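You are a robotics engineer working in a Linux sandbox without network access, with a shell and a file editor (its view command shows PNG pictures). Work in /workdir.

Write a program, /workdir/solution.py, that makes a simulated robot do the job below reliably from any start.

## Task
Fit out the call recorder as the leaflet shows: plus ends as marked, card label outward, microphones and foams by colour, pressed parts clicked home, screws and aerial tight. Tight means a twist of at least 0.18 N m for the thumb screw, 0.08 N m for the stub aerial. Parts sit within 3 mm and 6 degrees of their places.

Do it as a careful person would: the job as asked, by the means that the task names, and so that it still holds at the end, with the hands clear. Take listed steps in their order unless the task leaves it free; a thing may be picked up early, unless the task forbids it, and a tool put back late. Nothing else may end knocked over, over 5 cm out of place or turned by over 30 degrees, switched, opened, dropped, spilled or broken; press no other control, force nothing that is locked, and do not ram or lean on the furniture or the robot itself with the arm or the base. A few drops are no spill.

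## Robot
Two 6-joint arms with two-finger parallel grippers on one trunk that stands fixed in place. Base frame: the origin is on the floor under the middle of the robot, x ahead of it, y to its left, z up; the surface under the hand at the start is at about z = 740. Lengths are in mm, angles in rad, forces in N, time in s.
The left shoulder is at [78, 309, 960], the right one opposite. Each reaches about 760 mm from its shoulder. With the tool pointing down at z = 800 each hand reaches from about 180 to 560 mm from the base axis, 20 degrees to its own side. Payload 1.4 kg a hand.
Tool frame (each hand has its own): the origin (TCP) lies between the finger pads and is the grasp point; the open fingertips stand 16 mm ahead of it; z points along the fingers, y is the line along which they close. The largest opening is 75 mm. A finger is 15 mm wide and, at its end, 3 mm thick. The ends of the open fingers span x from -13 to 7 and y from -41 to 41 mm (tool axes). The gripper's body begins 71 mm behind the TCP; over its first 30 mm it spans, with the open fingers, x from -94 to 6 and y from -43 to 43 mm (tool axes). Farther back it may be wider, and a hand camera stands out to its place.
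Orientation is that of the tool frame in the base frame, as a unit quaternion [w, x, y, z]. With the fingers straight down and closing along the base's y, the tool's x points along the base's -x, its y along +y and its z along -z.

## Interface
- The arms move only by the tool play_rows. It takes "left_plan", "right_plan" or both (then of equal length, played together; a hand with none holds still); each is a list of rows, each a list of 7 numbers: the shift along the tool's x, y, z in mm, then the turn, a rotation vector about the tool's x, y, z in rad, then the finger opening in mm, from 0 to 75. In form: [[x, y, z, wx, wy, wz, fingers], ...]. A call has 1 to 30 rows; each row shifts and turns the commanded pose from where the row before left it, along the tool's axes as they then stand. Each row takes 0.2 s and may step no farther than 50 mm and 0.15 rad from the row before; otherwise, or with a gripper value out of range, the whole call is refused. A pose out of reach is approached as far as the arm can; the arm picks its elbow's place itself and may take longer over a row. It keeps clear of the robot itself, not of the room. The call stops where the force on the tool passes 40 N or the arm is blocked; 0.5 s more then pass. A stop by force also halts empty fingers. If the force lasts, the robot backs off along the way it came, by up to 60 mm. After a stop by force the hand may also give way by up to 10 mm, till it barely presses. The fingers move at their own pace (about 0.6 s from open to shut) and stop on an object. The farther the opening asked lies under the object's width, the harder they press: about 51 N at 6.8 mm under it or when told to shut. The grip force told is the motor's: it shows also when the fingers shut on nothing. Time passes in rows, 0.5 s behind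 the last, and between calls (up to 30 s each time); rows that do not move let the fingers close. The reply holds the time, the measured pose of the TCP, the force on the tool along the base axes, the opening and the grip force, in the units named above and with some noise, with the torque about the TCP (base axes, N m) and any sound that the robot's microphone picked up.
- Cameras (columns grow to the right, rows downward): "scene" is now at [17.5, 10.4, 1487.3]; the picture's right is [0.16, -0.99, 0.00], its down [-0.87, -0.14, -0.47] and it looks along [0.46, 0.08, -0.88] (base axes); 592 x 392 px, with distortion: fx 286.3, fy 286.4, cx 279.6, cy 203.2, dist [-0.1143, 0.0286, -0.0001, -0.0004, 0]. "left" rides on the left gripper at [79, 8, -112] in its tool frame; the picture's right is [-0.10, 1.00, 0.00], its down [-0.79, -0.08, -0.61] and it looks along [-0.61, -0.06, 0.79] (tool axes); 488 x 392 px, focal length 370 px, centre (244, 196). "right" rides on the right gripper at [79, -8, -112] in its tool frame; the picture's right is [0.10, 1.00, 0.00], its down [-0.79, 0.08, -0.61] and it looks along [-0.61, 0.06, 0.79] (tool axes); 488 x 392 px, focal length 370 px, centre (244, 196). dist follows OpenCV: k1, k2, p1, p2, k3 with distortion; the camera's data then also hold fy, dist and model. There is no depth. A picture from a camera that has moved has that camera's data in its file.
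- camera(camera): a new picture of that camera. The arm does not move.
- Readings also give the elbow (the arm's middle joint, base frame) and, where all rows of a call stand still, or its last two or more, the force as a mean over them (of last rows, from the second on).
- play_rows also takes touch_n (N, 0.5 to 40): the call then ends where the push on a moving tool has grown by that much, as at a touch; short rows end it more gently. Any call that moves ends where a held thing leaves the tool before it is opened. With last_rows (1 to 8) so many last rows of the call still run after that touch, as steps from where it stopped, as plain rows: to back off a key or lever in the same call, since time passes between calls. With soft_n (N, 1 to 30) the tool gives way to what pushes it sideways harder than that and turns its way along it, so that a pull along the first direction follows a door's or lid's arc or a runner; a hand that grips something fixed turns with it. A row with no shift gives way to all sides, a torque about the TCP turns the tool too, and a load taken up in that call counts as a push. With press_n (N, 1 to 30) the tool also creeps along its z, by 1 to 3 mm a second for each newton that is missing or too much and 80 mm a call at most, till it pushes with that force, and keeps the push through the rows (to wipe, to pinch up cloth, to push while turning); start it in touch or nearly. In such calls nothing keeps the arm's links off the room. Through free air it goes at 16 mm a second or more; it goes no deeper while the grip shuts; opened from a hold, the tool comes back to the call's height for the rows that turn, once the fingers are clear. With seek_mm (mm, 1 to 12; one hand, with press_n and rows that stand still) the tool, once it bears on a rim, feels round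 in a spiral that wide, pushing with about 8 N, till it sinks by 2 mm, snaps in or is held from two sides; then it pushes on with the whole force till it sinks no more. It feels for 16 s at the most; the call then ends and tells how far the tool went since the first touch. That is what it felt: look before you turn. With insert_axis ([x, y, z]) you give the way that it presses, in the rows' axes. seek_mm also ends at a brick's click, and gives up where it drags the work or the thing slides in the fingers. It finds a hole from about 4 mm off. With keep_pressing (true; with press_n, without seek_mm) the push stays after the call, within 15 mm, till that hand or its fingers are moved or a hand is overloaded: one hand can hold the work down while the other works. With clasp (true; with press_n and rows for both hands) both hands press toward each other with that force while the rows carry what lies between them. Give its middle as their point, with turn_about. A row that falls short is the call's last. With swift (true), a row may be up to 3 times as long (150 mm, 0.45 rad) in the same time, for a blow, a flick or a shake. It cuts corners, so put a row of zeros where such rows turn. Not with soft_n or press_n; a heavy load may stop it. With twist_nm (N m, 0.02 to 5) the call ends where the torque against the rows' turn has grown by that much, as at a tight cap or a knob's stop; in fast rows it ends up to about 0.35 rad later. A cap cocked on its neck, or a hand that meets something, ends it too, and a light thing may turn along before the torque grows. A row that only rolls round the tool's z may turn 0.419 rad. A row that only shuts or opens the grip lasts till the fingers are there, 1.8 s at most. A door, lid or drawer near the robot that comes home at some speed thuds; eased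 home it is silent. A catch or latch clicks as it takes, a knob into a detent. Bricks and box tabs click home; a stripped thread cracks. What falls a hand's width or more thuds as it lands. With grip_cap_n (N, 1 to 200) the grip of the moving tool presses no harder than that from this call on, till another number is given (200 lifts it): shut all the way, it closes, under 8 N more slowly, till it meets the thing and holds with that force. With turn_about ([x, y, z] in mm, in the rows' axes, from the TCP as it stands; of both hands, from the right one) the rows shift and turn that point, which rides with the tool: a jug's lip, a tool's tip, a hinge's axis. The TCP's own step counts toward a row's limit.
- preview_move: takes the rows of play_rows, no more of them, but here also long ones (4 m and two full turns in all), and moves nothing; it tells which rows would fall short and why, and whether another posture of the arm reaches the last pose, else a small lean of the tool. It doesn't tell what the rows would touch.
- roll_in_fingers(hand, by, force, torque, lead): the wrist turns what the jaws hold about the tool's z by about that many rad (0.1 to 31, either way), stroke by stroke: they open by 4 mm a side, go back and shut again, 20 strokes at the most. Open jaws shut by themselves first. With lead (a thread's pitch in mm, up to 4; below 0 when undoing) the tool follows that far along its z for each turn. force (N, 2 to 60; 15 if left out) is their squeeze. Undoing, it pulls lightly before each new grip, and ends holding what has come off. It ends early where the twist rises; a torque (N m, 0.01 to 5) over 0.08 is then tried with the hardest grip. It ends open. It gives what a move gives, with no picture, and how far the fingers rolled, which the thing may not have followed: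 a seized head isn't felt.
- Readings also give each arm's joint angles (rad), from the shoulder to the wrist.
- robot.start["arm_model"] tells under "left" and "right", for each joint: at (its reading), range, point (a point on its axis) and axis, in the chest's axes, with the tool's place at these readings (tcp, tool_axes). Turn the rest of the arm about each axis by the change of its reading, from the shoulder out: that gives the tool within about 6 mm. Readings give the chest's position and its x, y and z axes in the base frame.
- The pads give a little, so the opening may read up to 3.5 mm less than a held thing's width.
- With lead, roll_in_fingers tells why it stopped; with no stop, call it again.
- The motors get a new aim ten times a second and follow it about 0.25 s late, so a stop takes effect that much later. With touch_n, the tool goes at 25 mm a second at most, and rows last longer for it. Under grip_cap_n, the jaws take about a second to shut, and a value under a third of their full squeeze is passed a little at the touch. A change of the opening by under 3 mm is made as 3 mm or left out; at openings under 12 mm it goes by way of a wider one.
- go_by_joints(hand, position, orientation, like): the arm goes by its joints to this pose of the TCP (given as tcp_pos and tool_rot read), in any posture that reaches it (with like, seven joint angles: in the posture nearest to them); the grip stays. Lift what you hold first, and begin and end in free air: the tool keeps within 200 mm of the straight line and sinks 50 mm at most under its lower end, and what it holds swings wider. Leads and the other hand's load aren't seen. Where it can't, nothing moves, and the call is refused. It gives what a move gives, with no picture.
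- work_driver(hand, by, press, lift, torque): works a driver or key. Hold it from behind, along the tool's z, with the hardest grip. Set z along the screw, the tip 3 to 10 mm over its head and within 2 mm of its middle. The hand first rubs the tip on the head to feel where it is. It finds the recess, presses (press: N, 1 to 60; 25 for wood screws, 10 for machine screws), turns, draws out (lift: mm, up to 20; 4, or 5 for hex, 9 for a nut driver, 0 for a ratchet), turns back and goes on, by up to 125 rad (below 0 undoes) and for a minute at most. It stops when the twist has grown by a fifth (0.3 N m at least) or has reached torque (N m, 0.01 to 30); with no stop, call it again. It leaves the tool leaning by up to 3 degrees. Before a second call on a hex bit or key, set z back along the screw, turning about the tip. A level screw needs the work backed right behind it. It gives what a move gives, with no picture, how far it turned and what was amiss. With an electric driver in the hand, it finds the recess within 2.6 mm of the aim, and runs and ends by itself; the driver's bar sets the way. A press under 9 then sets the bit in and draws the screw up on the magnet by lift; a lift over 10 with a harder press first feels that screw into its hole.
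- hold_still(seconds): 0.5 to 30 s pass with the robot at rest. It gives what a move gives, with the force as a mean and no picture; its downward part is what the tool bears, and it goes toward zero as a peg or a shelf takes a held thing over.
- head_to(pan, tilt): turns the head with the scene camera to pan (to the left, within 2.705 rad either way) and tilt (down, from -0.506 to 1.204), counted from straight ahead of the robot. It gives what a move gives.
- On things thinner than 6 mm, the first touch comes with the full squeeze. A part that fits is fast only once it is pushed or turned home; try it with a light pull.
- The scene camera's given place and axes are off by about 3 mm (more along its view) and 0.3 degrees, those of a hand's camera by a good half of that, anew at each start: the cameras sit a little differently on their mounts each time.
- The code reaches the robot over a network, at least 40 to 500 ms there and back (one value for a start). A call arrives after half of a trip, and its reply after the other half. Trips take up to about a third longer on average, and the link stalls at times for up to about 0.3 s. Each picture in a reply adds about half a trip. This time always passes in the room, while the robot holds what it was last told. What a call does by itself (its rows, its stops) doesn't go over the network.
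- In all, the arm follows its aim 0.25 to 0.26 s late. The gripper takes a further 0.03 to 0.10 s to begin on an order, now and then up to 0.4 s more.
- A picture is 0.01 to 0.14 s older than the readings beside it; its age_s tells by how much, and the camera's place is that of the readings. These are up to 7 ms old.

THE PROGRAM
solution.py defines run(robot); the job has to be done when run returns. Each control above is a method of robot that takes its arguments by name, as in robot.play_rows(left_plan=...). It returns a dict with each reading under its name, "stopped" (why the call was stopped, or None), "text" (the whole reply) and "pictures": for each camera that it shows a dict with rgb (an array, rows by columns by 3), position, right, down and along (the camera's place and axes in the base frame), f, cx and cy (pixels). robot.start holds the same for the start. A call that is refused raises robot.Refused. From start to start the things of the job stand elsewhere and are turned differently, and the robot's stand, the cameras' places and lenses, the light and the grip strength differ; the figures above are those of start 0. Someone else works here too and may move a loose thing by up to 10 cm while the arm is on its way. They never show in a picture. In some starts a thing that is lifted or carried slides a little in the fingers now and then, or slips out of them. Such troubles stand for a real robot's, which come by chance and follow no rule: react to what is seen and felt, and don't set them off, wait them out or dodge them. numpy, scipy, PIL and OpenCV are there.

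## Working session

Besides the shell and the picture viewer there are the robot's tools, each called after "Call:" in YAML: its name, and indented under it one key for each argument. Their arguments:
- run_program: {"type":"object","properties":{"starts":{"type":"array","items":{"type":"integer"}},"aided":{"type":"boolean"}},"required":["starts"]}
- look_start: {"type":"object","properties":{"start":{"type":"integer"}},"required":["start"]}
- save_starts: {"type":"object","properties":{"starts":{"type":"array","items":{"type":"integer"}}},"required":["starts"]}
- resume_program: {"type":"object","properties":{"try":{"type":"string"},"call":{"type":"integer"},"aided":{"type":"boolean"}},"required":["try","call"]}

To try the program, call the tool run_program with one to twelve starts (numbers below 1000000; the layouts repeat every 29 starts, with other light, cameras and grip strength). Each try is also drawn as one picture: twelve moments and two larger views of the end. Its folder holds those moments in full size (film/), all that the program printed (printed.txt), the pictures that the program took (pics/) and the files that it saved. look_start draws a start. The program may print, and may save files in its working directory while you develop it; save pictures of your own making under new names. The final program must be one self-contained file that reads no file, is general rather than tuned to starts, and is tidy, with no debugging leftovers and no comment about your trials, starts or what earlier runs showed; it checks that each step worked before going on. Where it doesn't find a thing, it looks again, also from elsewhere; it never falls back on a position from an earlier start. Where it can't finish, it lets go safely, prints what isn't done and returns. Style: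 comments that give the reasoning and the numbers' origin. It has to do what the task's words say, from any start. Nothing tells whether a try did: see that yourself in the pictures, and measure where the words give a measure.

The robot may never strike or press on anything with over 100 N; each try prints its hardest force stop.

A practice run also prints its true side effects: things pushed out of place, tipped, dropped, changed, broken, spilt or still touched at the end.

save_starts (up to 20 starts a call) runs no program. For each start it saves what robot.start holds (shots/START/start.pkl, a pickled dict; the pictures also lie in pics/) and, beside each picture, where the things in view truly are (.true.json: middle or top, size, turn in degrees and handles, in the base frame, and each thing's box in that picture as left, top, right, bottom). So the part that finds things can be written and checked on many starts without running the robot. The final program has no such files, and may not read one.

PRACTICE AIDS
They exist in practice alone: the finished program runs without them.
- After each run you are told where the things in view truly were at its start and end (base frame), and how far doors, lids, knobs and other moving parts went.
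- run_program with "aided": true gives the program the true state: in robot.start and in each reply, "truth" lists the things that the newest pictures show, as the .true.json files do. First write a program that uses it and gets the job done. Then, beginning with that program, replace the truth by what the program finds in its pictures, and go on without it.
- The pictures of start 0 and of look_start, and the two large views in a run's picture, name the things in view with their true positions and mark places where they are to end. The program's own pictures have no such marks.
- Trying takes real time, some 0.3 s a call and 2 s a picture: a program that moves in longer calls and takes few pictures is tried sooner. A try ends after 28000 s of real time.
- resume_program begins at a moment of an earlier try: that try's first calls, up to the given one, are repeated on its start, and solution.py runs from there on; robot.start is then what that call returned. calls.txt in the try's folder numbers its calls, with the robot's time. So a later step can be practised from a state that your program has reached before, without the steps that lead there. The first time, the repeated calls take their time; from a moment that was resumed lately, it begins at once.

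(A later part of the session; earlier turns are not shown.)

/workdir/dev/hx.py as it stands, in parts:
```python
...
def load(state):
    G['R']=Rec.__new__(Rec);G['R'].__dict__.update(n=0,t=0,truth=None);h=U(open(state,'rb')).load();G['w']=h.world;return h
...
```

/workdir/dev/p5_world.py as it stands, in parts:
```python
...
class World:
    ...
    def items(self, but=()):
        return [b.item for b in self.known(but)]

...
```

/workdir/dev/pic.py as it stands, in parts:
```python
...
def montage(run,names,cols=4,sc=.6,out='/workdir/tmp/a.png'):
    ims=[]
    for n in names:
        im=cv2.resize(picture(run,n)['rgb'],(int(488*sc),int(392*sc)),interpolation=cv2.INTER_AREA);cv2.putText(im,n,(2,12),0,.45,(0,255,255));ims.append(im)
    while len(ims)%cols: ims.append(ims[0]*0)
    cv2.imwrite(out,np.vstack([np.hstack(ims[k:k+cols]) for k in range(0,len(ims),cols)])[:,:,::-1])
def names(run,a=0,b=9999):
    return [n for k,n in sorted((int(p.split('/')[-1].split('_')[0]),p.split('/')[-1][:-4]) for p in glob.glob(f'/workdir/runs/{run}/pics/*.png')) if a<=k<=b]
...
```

View /workdir/tmp/a.png

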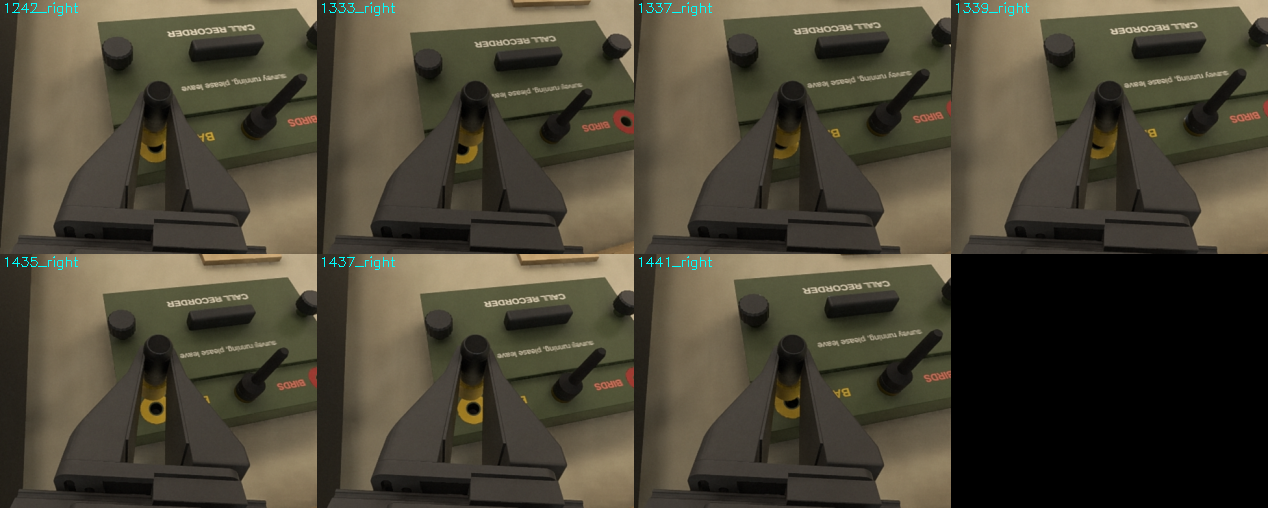

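```bash
cd /workdir && python - <<'E'
import sys; sys.path.insert(0,'dev')
from pic import *
montage('036_start1010',['1221_right','1224_right','1234_right','1238_right','1242_right','1549_right'],3,.9)
E
sed -n 60,206p dev/p2_models.py
```

```text
def make_case():
    """The open tray with its fittings, and the deck along one side of it."""
    m = Mesh()
    m.box((-115, 115), (39.7, 81), (2.6, DECK), GREEN)
    m.loft([[(d - 115, d - 81, z), (115 - d, d - 81, z), (115 - d, 38.8 - d, z), (d - 115, 38.8 - d, z)]
            for d, z in ((0, 2.6), (0, RIM), (2.8, RIM), (2.8, FLOOR))], [None, GREEN, GREEN, GREEN, GREY])
    m.lathe([(2.9, DECK), (2.9, 48)], [None, BRASS, BRASS], STUD)
    m.lathe([(12.9, FLOOR), (12.9, 15.3), (9.9, 15.3), (9.9, FLOOR + 0.1)], [None, BLACK, BLACK, BLACK, GREY], RING)
    m.box((51, 81), (-51.5, -40.5), (FLOOR, 19), GREY, sure=False)
    solids = [slab((-115, 115), (39.7, 81), (0, DECK)), slab((-115, 115), (-81, 39), (0, FLOOR)),
              slab((-115, 115), (-81, -78.2), (0, RIM)), slab((-115, 115), (36, 39), (0, RIM)),
              drum(3, (DECK, 49), STUD), drum(13, (FLOOR, 16), RING), slab((51, 81), (-51.5, -40.5), (FLOOR, 20))]
    for s, colour, boss, socket in zip((-1, 1), (RED, YELLOW), BOSSES, SOCKETS.values()):
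        m.box((s * 92.15, s * 112.2), (-30.1, -11.9), (FLOOR, RIM + 0.3), GREEN)
        m.face(circle(3.07, (*boss, RIM + 0.4)), HOLE)
        m.face(circle(14, (*socket, DECK + 0.1), 32), colour)
        m.face(circle(6.1, (*socket, DECK + 0.2)), HOLE)
        solids += [slab((s * 112, s * 115), (-81, 39), (0, RIM)), slab((s * 92, s * 113), (-30, -12), (0, RIM))]
    for x, y in CRADLES:
        m.patch((x + 1.2, x + 12.2), (y - 2, y + 2), FLOOR + 0.1, RED)
        m.patch((x + 4.7, x + 8.7), (y - 5.5, y + 5.5), FLOOR + 0.1, RED)
        for s in (-1, 1):
            m.box((x + s * 26, x + s * 29), (y - 7, y + 7), (FLOOR, 27.7), STEEL, sure=False)
            for t in (-1, 1):
                m.box((x + s * 16.85, x + s * 22.25), (y + t * 13.65, y + t * 15.65), (FLOOR, 21.1), BLACK)
            solids += [slab((x + s * 25, x + s * 29), (y - 7, y + 7), (FLOOR, 28)),
                       slab((x + s * 17, x + s * 22), (y - 15.6, y + 15.6), (FLOOR, 21))]
    return Kind(m.done(creases=True), solids, weight=8.5)


def make_lid():
    """A plate with a handle, and a hole for each screw."""
    m = Mesh()
    m.box((-115, 115), (-59.9, 59.9), (6, 22.8), GREEN)       # it stands on four tabs, 6 mm high
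    m.loft([[(d - 35, d - 7, z), (35 - d, d - 7, z), (35 - d, 7 - d, z), (d - 35, 7 - d, z)]
            for d, z in ((0.3, 22.8), (0.3, 39.3), (1.7, 41))], [None, BLACK, BLACK, BLACK])       # the handle
    for x, _ in BOSSES:
        m.face(circle(3.5, (x, 0, 22.9)), HOLE)
    solids = [slab((-115, 115), (-60, 60), (0, 23)), slab((-35, 35), (-7, 7), (23, 41))]
    return Kind(m.done(creases=True), solids, weight=2.2)


def make_plank(length, width, height, fittings=()):
    m, boxes = Mesh(), [((-length, length), (-width, width), (0, height)), *fittings]
    for box in boxes:
        m.box(*box, WOOD, sure=box is boxes[0])
    return Kind(m.done(creases=True), [slab(*box) for box in boxes], turns=2)


def make_leaflet():
    """An A3 sheet on a stand, leaning back by 33 degrees. It is known by its three darkest pictures."""
    lean, m, dark = turn(0.57 * Y), Mesh(), Mesh()
    m.face(apply(lean, [(0, 210, 2), (0, -210, 2), (0, -210, 301), (0, 210, 301)]), PAPER)
    for corners in ([(-77, 14), (-173, 14), (-173, 81), (-77, 81)], [(69, 42), (3, 14), (-19, 53), (45, 76)],
                    [(190, 136), (128, 112), (111, 135), (172, 159)]):
        for mesh in (m, dark):
            mesh.face(apply(lean, [(-0.3, y, z) for y, z in corners]), GREEN)
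    kind = Kind(m.done(), [(lean @ shift(20, 0, 150), np.array([25, 212, 158]), False)])
    kind.dots = dark.done().dots(8)
    return kind


def make_card():
    """It stands on a short edge, with its label on one face."""
    m = Mesh()
    m.box((-11.95, 11.95), (-1, 1), (0, 32), BLUE)
    m.face([(-9.7, -1.1, 14.6), (9.7, -1.1, 14.6), (9.7, -1.1, 29.1), (-9.7, -1.1, 29.1)], WHITE)
    m.stub = 25     # seen on edge, only its 2 mm wide ends tell where it lies in its own plane
    return Kind(m.done(), [slab((-12, 12), (-1.5, 1.5), (0, 32))])


def make_round(profile, colours, drums, rests, steel=None, twin=None):
    """A turned part, maybe with a steel end. Turned over about the height `twin`, it looks much the same."""
    m = Mesh()
    m.lathe(profile, colours)
    if steel:
        m.lathe(steel, [STEEL] * len(steel) + [None])
    kind = Kind(m.done(), [drum(r, zs) for r, *zs in drums], rests, turns=0)
    kind.twin = twin and about(twin * Z, np.r_[0, 0, 0, 0, np.pi, 0])
    return kind


def make_microphone(colour):
    return make_round([(9.7, 12.2), (10.1, 12.6), (10.1, 31.4), (9.7, 31.8), (7.8, 31.8), (7.8, 63.5), (6.1, 65.2)],
                      [colour] * 5 + [BLACK] * 3, [(5, 0, 12), (10.5, 12, 32), (8, 32, 65)],
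                      [(1.64, 10), (0, 20.6)], steel=[(4, 0), (4.9, 1), (4.9, 12.2)])


def make_foam(colour):
    kind = make_round([(8, 0), (13.5, 0), (15.9, 3), (15.9, 28.8), (13.2, 37), (7.5, 39.3), (2, 40)], [HOLE] + [colour] * 7,
                      [(16, 0, 40)], [(1.57, 16), (0, None), (np.pi, None)], twin=19.5)
    kind.soft = True
    return kind


def dented(foam, opening):
    """A foam's mesh as it looks between the pads: narrower by most of the dent, and with its top in the hand's shade."""
    mesh = copy.copy(foam)
    mesh.points = foam.points * (1, np.interp(opening, (28, 31.8), (0.9, 1)), 1)
    mesh.light = np.interp([face[:, 2].mean() for face in foam.faces], (20, 36), (1, 0.35))
    return mesh


CASE, LID, LEAFLET, CARD = make_case(), make_lid(), make_leaflet(), make_card()
BLOCK = make_plank(120, 60.2, 30)
# The board has sixteen pegs and, at x = -78, the card's holder.
BOARD = make_plank(110, 65, 8.6, [((-93, -63), (-40, -30), (8.6, 21))] + [
    ((x - 3, x + 3), (y - 2, y + 2), (8.6, 13)) for x in (-23, 14, 51, 88) for y in (-46.7, -23.3, 23.3, 46.7)])
CELL = make_round([(10.8, 0), (12.7, 0), (12.7, 31.6), (12.7, 47.4), (12.5, 48.1), (10.8, 48.1)],
                  [STEEL, BLUE, BLUE, ORANGE, BLUE, BLUE, STEEL], [(13, 0, 48.5)], [(1.571, 13), (0, None)], twin=24)
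DRIER = make_round([(8.7, 0), (9.35, 0.7), (9.35, 9.1), (9.35, 20.9), (9.35, 29.3), (8.7, 30)],
                   [WHITE, WHITE, WHITE, ORANGE, WHITE, WHITE, WHITE], [(9.5, 0, 30)], [(0, None), (1.571, 9.5)])
SCREW = make_round([(11.4, 31.8), (12.75, 33.1), (12.75, 44.4), (11.4, 45.8)], [BLACK] * 5,
                   [(3, 0, 23), (6, 23, 32), (12.7, 32, 46)], [(1.571, 12.6), (1.26, 9), (np.pi, None), (0, 0)],
                   steel=[(1.7, 0), (2.7, 1.5), (2.7, 23), (6, 23), (6, 31.8)], twin=38.8)
SCREW_HEAD = 38.8 * Z
AERIAL = make_round([(10.4, 0), (10.4, 4.7), (10.4, 20), (4.4, 27), (4.4, 60.2), (3.4, 68.3)],
                    [BRASS, BRASS] + [BLACK] * 5, [(10.5, 0, 23), (4.5, 23, 69)], [(0, None), (1.571, 10.5), (1.71, 7.5)])
MICROPHONES = {"red": make_microphone(RED), "yellow": make_microphone(YELLOW)}
FOAMS = {"red": make_foam(RED), "yellow": make_foam(YELLOW)}

# A finger's sections: z, x of its far edge, y of its inner and outer faces. Its near face is at x = 6.2.
SECTIONS = np.array([(-61, -76, 3.1, 24.5), (-53.1, -66.5, 3.1, 25.25), (-10.6, -29.6, 0.97, 7.55),
                     (2.7, -16.8, 0, 5.17), (16.2, -4.65, 0.03, 2.8)])


def make_finger(s):
    m = Mesh()
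    m.loft([[(x, s * a, z), (6.2, s * a, z), (6.2, s * b, z), (x, s * b, z)][::s] for z, x, a, b in SECTIONS], [BLACK] * 6)
    return m.done()


def make_cover(*box):
    m = Mesh()
    m.box(*box, BLACK, sure=False)
    return m.done()


FINGERS = {s: make_finger(s) for s in (-1, 1)}
RACK, BODY = make_cover((-12, 6.5), (-31, 31), (-72, -61)), make_cover((-92, 4), (-43, 43), (-105, -71))


def hand_meshes(side, opening):
    """The fingers, the rack that the hand's camera sees on the outer one, and the gripper's body."""
    return [*((FINGERS[s], shift(0, s * opening / 2, 0)) for s in (-1, 1)),
            (RACK, shift(0, side * (opening / 2 - 6), 0)), (BODY, np.eye(4))]
```

View /workdir/tmp/a.png

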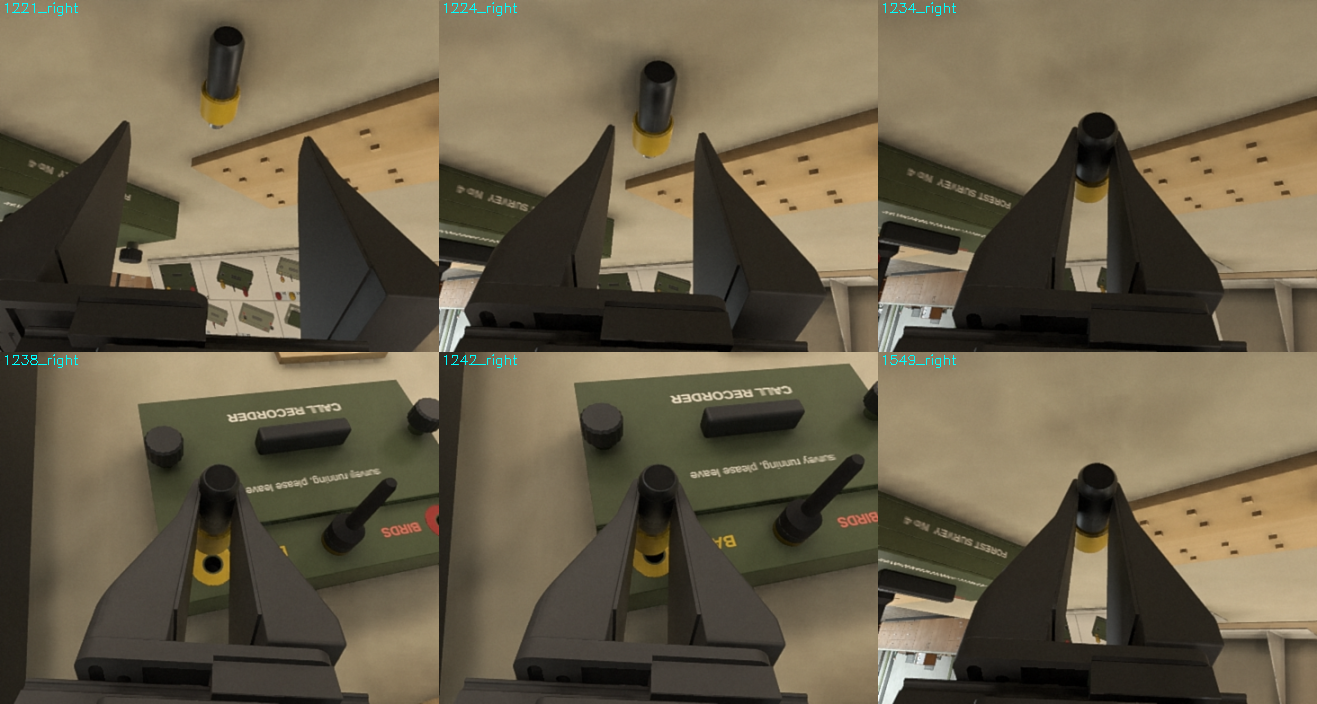

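```bash
cd /workdir && cat runs/036_start1011/printed.txt | uniq -c | head; python - <<'E'
import sys; sys.path.insert(0,'dev')
from pic import *
n=names('036_start1011',0,9999)
print(' '.join(n[:24]),'...',' '.join(n[-24:]))
t=json.load(open(glob.glob('shots/1011/pics/*scene*.true.json')[0]))
for x in (t if isinstance(t,list) else t['things']): print({k:v for k,v in x.items() if k in('name','middle','top','turn','turn_deg')})
E
python dev/pic.py 036_start1011 0 40
```

```text
     23 Trying again: the screw 2 is out of reach
      1 Not fitted: thumb screw, aerial, yellow microphone, red microphone, red foam, yellow foam
000_left 000_right 000_scene 008_scene 011_right 015_right 017_right 021_right 024_right 033_left 041_right 044_right 054_right 064_right 070_left 074_left 085_left 088_left 093_left 113_left 119_right 123_right 136_right 142_left ... 622_right 631_right 635_right 637_right 640_right 651_right 655_right 677_right 683_right 686_right 693_right 696_right 700_right 709_right 713_right 716_right 820_right 824_right 835_right 839_right 842_right 845_right 849_scene 851_right
{'name': 'recorder case'}
{'name': 'drier canister'}
{'name': 'recorder lid'}
{'name': 'recorder cell'}
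{'name': 'recorder cell'}
{'name': 'recorder cell'}
{'name': 'recorder cell'}
{'name': 'memory card'}
{'name': 'thumb screw'}
{'name': 'stub aerial'}
{'name': 'red microphone'}
{'name': 'yellow microphone'}
{'name': 'red foam windshield'}
{'name': 'yellow foam windshield'}
{'name': 'drilled block'}
{'name': 'cell board'}
```

View /workdir/tmp/a.png

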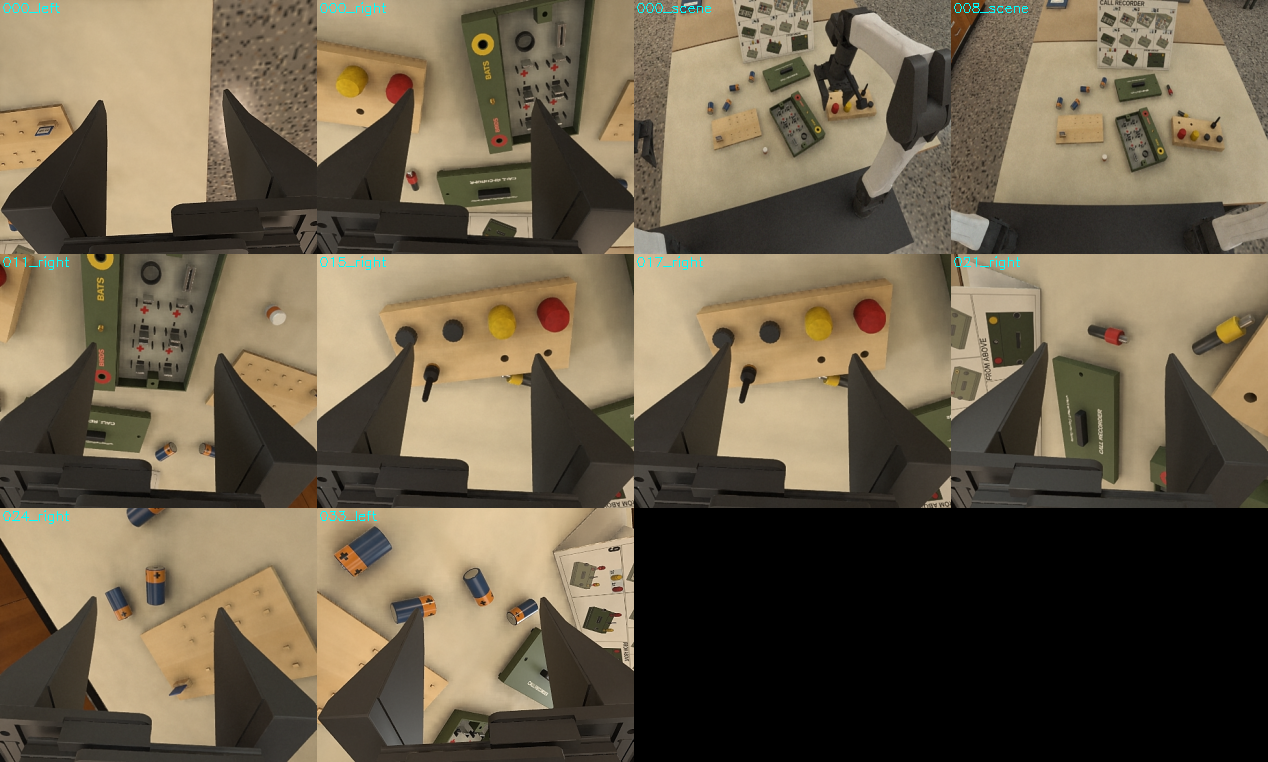

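```bash
cd /workdir && python - <<'E'
import sys; sys.path.insert(0,'dev')
from pic import *
montage('036_start1011',['677_right','683_right','686_right','693_right','696_right','824_right','835_right','839_right','842_right','845_right','849_scene','851_right'],4,.65)
E
sed -n 815,900p runs/036_start1011/calls.txt | cut -c1-110 | head -50; cat dev/p6_plan.py
```

```text
815 1439.9 s hold_still
816 1442.6 s hold_still
817 1443.7 s hold_still
818 1446.1 s hold_still
819 1447.2 s hold_still
820 1449.8 s hold_still
821 1450.9 s hold_still
822 1453.3 s hold_still
823 1454.4 s hold_still
824 1457.1 s hold_still
825 1458.1 s hold_still
826 1460.5 s hold_still
827 1461.6 s hold_still
828 1464.3 s hold_still
829 1465.4 s hold_still
830 1467.8 s hold_still
831 1468.9 s hold_still
832 1471.6 s hold_still
833 1472.6 s hold_still
834 1475.0 s hold_still
835 1476.0 s hold_still
836 1478.7 s hold_still
837 1479.8 s hold_still
838 1482.1 s hold_still
839 1483.2 s hold_still
840 1489.2 s play_rows
from p5_world import *

# ---------------------------------------------------------------- planning
# The trunk's platform and the head's mast, as the head's camera shows them.
TRUNK = [slab((-200, 170), (-420, 420), (0, 895)), drum(70, (895, 1500))]
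HOVER = 45.0        # a hand comes and goes straight down and up over this height
FINGERTIP = np.array([1.0, 0, 16])


class Grip:
    """The tool's pose on a thing, the thing's width there, and what speaks against it."""

    def __init__(self, pose, width, cost=0.0, fits=True):
        self.pose, self.width, self.cost = pose, width, cost
        self.fits = fits        # whether the thing can be fitted in this grip, or only moved
        # A thing that points at the hand's camera hides its own tip.
        self.cost += 6 * max(abs(unit(MOUNT["left"][:3, 3] * (1, 0, 1)) @ inv(pose)[:3, 2]) - 0.85, 0)


def grips(point, width, slants, depths=(7,), cost=0.0, across=(0,), fits=True):
    """Grips that close along y (turned by `across` about z) on a point, which then lies
    `depth` ahead of the TCP. The tool comes down -z, slanted about the closing line."""
    return [Grip(shift(point) @ turn(a * Z) @ turn(-np.radians(s) * Y) @ DOWN @ shift(1, 0, -d), width,
                 cost + 0.06 * (d - depths[0]), fits) for a in across for s in slants for d in depths]


def by_ends(length):
    """Grips from end to end, for a thing that lies along a wall."""
    return [Grip(shift(0, 0, length / 2) @ turn(s * HALF * X) @ DOWN @ shift(1, 0, -depth), length, 1.0 + depth / 12, False)
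            for s in (-1, 1) for depth in (9, 11.5)]


def both(*degrees):
    return sorted({s * d for d in degrees for s in (-1, 1)})


STEEP, ANY = both(0, 15, 30, 40), both(0, 15, 30, 45, 55, 65, 75, 90, 110, 130)
FLIPS = (0, np.pi)
GRIPS = {
    CELL: grips((0, 0, 24), 25.4, both(90, 75, 105, 60, 120, 50, 130), (9, 12))
    + grips((0, 0, 38), 25.4, both(0, 25, 40), fits=False) + grips((0, 0, 10), 25.4, both(180, 155, 140), fits=False)
    + by_ends(49),
    CARD: grips((0, 0, 25), 2, STEEP, (10,), across=FLIPS),
    DRIER: grips((0, 0, 22), 18.7, STEEP, (9,)) + grips((0, 0, 18), 18.7, both(45, 50), (11,))
    + grips((0, 0, 15), 18.7, both(65, 90, 115, 135), (11,), fits=False) + by_ends(30),
    SCREW: grips((0, 0, 39), 25.5, ANY, (8, 12)),
    AERIAL: grips((0, 0, 12), 20.8, ANY, (9, 12)) + by_ends(68),
    LID: grips((0, 0, 33), 14, both(0, 15), (10,), across=FLIPS)
    + [g for x in (-26, 0, 26) for g in grips((x, 0, 34), 14, both(30, 40, 47, 53), (10,), abs(x) / 30, FLIPS, False)]
    + grips((0, 0, 33), 70, STEEP, (10,), 1.5, (HALF, -HALF), False),
    CASE: [g for x in (-35, 35) for g in grips((x, 58.5, 28), 45, STEEP, (8,), across=FLIPS)]
    + [g for x in (-60, -20, 20, 60) for g in grips((x, -79.6, 20), 2.8, STEEP, (8,), 1.5, FLIPS)]
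    + [g for x in (-113.6, 113.6) for y in (-55, 12) for g in grips((x, y, 20), 2.8, STEEP, (8,), 2.0, (HALF, -HALF))]}
for colour in SOCKETS:
    GRIPS[MICROPHONES[colour]] = (grips((0, 0, 22), 20.2, ANY, (9, 12)) + grips((0, 0, 48), 15.6, ANY, (9, 12), 0.3)
                                  + by_ends(65))
    GRIPS[FOAMS[colour]] = (grips((0, 0, 27), 31.8, ANY, (6,))
                            + grips((0, 0, 15), 31.8, both(155, 140, 130), (6,), fits=False))


class Stance:
    """One way for an arm to be at a thing in a grip."""

    def __init__(self, arm, grip, tool, swivel, cost):
        self.arm, self.grip, self.tool, self.swivel, self.cost = arm, grip, tool, swivel, cost
        self.opening = 75
        # It comes and goes upward, as far as the fingers' plane allows.
        self.up = unit(Z - tool[:3, 1] * tool[2, 1])

    def raised(self, height):
        return shift(self.up * height) @ self.tool


def solids_of(kind, pose):
    return [(pose @ local, half, is_round) for local, half, is_round in kind.solids]


def level(pose):
    """A round thing's pose, spun so that its y axis is level."""
    return pose if abs(pose[2, 2]) > 0.95 else frame(Z, pose[:3, 2], pose[:3, 3])


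class Planner:
    """Chooses grips and ways that the arms can manage without touching anything."""

    def __init__(self, world):
        self.world = world
        self.failed = []        # (body, tool's pose); a new try prefers another way
        self.trunk = Obstacles(TRUNK)

    def leeway(self, arm, q, hand, far):
        """The robot keeps off its trunk by its own readings, which may lie 25 mm nearer to it than the hand does."""
        return self.trunk.clearance(arm.balls(q, hand, told=True), far=far, table=False)

    def obstacles(self, but=(), arm=None, extra=()):
        """All that stands still; with `arm`, the other arm too."""
        solids = [solid for b in self.world.known(but) if not any(b.rides(a) for a in self.world.arms)
                  for solid in solids_of(b.kind, b.pose)]
        other = arm and self.world.other(arm)
        return Obstacles([*solids, *TRUNK, *extra], other and other.balls(other.q, self.riders(other)))

    def riders(self, arm):
        """The balls of a hand and of what it holds."""
        return np.vstack([hand_balls(max(arm.width, arm.grip))]
                         + [moved(b.local, b.kind.balls) for b in self.world.things if b.parent is arm])

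    def stances(self, arm, body, pose, grip, obstacles, placing=False, swivels=(0,), strict=True):
        """The ways to hold a body at `pose` in this grip, best first. A lying thing swivels
        into line as the fingers close on it. Plans are made with `strict` margins, so
        that they can still be carried out when things turn out to lie a little differently."""
        kind, out = body.kind, []
        margin, least, skew = (0.09, 1.2, 0.5) if strict else (0.04, -1.0, 0.65)
        count = kind.turns or (24 if strict else 48)
        pose = pose if kind.turns else level(pose)
        own = Obstacles(solids_of(kind, pose))
        pivot = apply(pose @ grip.pose, (-1, 0, 9))
        for swivel in swivels:
            there = about(pivot, np.r_[0, 0, 0, 0, 0, swivel]) @ pose
            if swivel and obstacles.clearance(moved(there, kind.balls) + (0, 0, 6, 0), table=False) < least - 0.7:
                continue
            for k in range(count):
                tool = there @ turn(2 * np.pi * k / count * Z) @ grip.pose
                if tool[2, 2] > -0.35 or abs(tool[2, 1]) > skew:
                    continue
                stance = Stance(arm, grip, tool, swivel, grip.cost + 3 * abs(swivel) + 3 * abs(tool[2, 1]))
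                low, high = arm.solve(tool, margin), arm.solve(stance.raised(HOVER), margin)
                if low is None or high is None or (strict and own.clearance(moved(tool, PALM), table=False) < 4):
                    continue
                costs = []
                for spare in 30 * abs(swivel) + np.array([20, 13, 7]):
                    opening = min(grip.width + spare, 75)
                    room = self.room(arm, stance, low, opening, obstacles)
                    if room > least:
                        costs.append((4 / max(room, 1) + max(1 - room, 0) + 8 / (opening - grip.width), opening))
                    if room > 5:
                        break
                if costs:
                    cost, stance.opening = min(costs)
                    stance.cost += cost + 0.12 / min(slack(low), slack(high), 0.5)
                    stance.cost += (2.5 if placing else 1) * (1 + tool[2, 2])
                    stance.cost += sum(max(3 - 6 * norm(gap(T, tool) * (0.005, 0.005, 0.005, 1, 1, 1)), 0)
                                       for b, T in self.failed if b is body)
                    out.append(stance)
        return sorted(out, key=lambda s: s.cost)

    def room(self, arm, stance, q, opening, obstacles):
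        """The least gap round a hand on its way to a stance, 8 mm at most. The
        body and the links, whose shapes are rougher, need 4 mm more."""
        hand = hand_balls(opening)
        hand[-len(PALM):, 3] += 4
        room = min(obstacles.clearance(moved(stance.tool, hand), far=8), 8)
        if room > -1:
            balls = [moved(stance.raised(h), hand) for h in (8, 20, HOVER)] + [arm.balls(q, hand[:0])]
            room = min(room, obstacles.clearance(np.vstack(balls), far=8), self.leeway(arm, q, hand, 8))
        return room

    def takes(self, body, but=(), strict=True):
        """For each arm and grip, the best stance to take a body from where it lies."""
        pose, obstacles, best = body.pose, self.obstacles([body, *but]), {}
        lying = not body.kind.turns and abs(pose[2, 2]) < 0.5
        for swivels in ((0,), (-0.25, 0.25), (-0.5, 0.5))[:3 if lying else 1]:
            for arm in self.world.arms:
                for grip in GRIPS[body.kind]:
                    if (arm, grip) not in best:
                        for stance in self.stances(arm, body, pose, grip, obstacles, swivels=swivels, strict=strict)[:1]:
                            best[arm, grip] = stance
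        return best

    def ways_out(self, body, obstacles):
        """Clear shifts on the table that bring a body nearer or give it more room, best first."""
        balls = moved(body.pose, body.kind.balls)

        def room(way):
            return obstacles.clearance(balls + np.r_[way, 0], far=20, table=False)

        def plight(way):
            far = min(norm((body.centre + way - arm.foot[:3, 3])[:2]) for arm in self.world.arms)
            return max(far - 610, 0) - (0.2 if body.kind.big else 2) * room(way) + 0.05 * norm(way)

        least, ways = min(room(np.zeros(3)) - 0.5, 6), []
        for heading in circle(1, 0):
            for way in heading * np.arange(8, 90, 8)[:, None]:
                if room(way) < least or self.world.inside(body.centre + way) < 60:
                    break
                ways.append(way)
        ways.sort(key=plight)
        return [w for k, w in enumerate(ways) if all(unit(w) @ unit(v) < 0.99 for v in ways[:k])][:5]

    def rake(self, body, ways=None):
        """A stance of the shut fingertips behind a body or, where they can't get
        there, on top of it; and the way to draw them. None if there is none."""
        obstacles, own, hand = self.obstacles([body]), Obstacles(solids_of(body.kind, body.pose)), hand_balls(0)
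        heights = np.arange(apply(body.pose, body.kind.mesh.points)[:, 2].max() + 8, TABLE + 3, -2.0)
        behind, options = np.arange(-body.kind.size, min(body.kind.size, 40) + 40, 5.0), []
        for rank, way in enumerate(ways or self.ways_out(body, obstacles)):
            tips = (body.centre * (1, 1, 0) - behind[:, None] * unit(way))[:, None] + heights[:, None] * Z
            for arm, tilt, spin in itertools.product(self.world.arms, (0, 0.4, 0.7, 0.9, 1.05, 1.2), both(0, HALF, 1.9)):
                radial = turn(np.arctan2(*(body.centre - arm.foot[:3, 3])[1::-1]) * Z)
                R = radial @ turn(-tilt * Y) @ turn(spin * Z) @ DOWN @ shift(-FINGERTIP)
                if arm.solve(shift(tips[0, -1]) @ R) is None:
                    continue
                # How far down the hand gets at each point, and how deep it then hooks behind something.
                balls = np.pad(tips, ((0, 0), (0, 0), (0, 1)))[:, :, None] + moved(R, hand)
                free = (own.distances(balls.reshape(-1, 4), far=2).reshape(balls.shape[:3]) > 0).all(-1)
                lowest = np.maximum(np.cumprod(free, 1).sum(1) - 1, 0)
                on = own.distances((balls[np.arange(len(behind)), lowest] - (0, 0, 3, 0)).reshape(-1, 4), far=2, table=False)
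                rest, on = heights[lowest], (on.reshape(len(behind), -1)[:, :len(FINGER) * 2] < 0).any(1)
                for k in range(3, len(behind)):
                    hook = rest[max(k - 8, 0):k].max() - rest[k]
                    if hook > 3 or (on[k - 3:k + 1].all() and rest[k - 3:k].min() >= rest[k]):
                        cost = 0.6 * rank - np.clip(hook, 0, 12) / 4 + 1.5 * tilt
                        cost += 0.015 * behind[k] * (1 if hook > 3 else 0.3)
                        options.append((cost, arm, shift(tips[k, lowest[k]]) @ R, way + unit(way) * 12))
        for cost, arm, tool, way in sorted(options, key=lambda o: o[0]):
            stance = Stance(arm, None, tool, 0, cost)
            stance.up = Z
            poses = [shift(way * t + Z * h) @ tool for t in (0, 0.3, 0.6, 1) for h in (0, 20, HOVER)]
            if all(q is not None and obstacles.clearance(arm.balls(q, hand), far=4, table=False) > 2
                   and obstacles.clearance(moved(T, PALM), far=8) > 6 for T in poses for q in [arm.solve(T, 0.08)]):
                return stance, way
        return None

    def route(self, arm, goal, room):
        """Joint angles to `goal` that keep `room` mm from everything; None if there is no way."""
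        start, obstacles, hand = arm.q, self.obstacles(arm=arm), self.riders(arm)

        def gap_at(q):
            return min(obstacles.clearance(arm.balls(q, hand), far=room + 1), self.leeway(arm, q, hand, room) + 1)

        def lifted(q, height, draw):
            T = arm.frames(q)[-1]
            inward = unit((arm.foot[:3, 3] - T[:3, 3]) * (1, 1, 0))
            up = arm.solve(shift(Z * height + inward * draw) @ T, 0.03) if height else q
            return np.clip(q - (0, height / 450, 0, 0, 0, 0), LOW + 0.05, HIGH - 0.05) if up is None else up

        # Near its ends the way may be as tight as the ends are.
        ends = [(q, min(gap_at(q) - 1.5, room)) for q in (start, goal)]
        low, high = [(0, 0, 0), (50, 0, 0), (0, 50, 0), (50, 50, 0)], [(110, 110, 0), (110, 110, 70), (190, 190, 70)]
        load = self.world.held(arm)
        # A large thing sags in the grip, so it is carried over all the others if it can be.
        for a, b, draw in high + low if load and load.kind.big else low + high:
            corners = [start, lifted(start, a, draw), lifted(goal, b, draw), goal]
            path = []
            for p, q in zip(corners, corners[1:]):
                n = int(np.ceil(np.abs((q - p) * (1.3, 1.3, 1.3, 1, 1, 0.5)).max() / 0.05))
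                path += [p + (q - p) * (k + 1) / n for k in range(n)]
            if all(gap_at(q) >= min(least + 60 * norm(q - end) for end, least in ends + [(q, room)]) for q in path):
                return path[::-2][::-1] or [goal]
        return None
```

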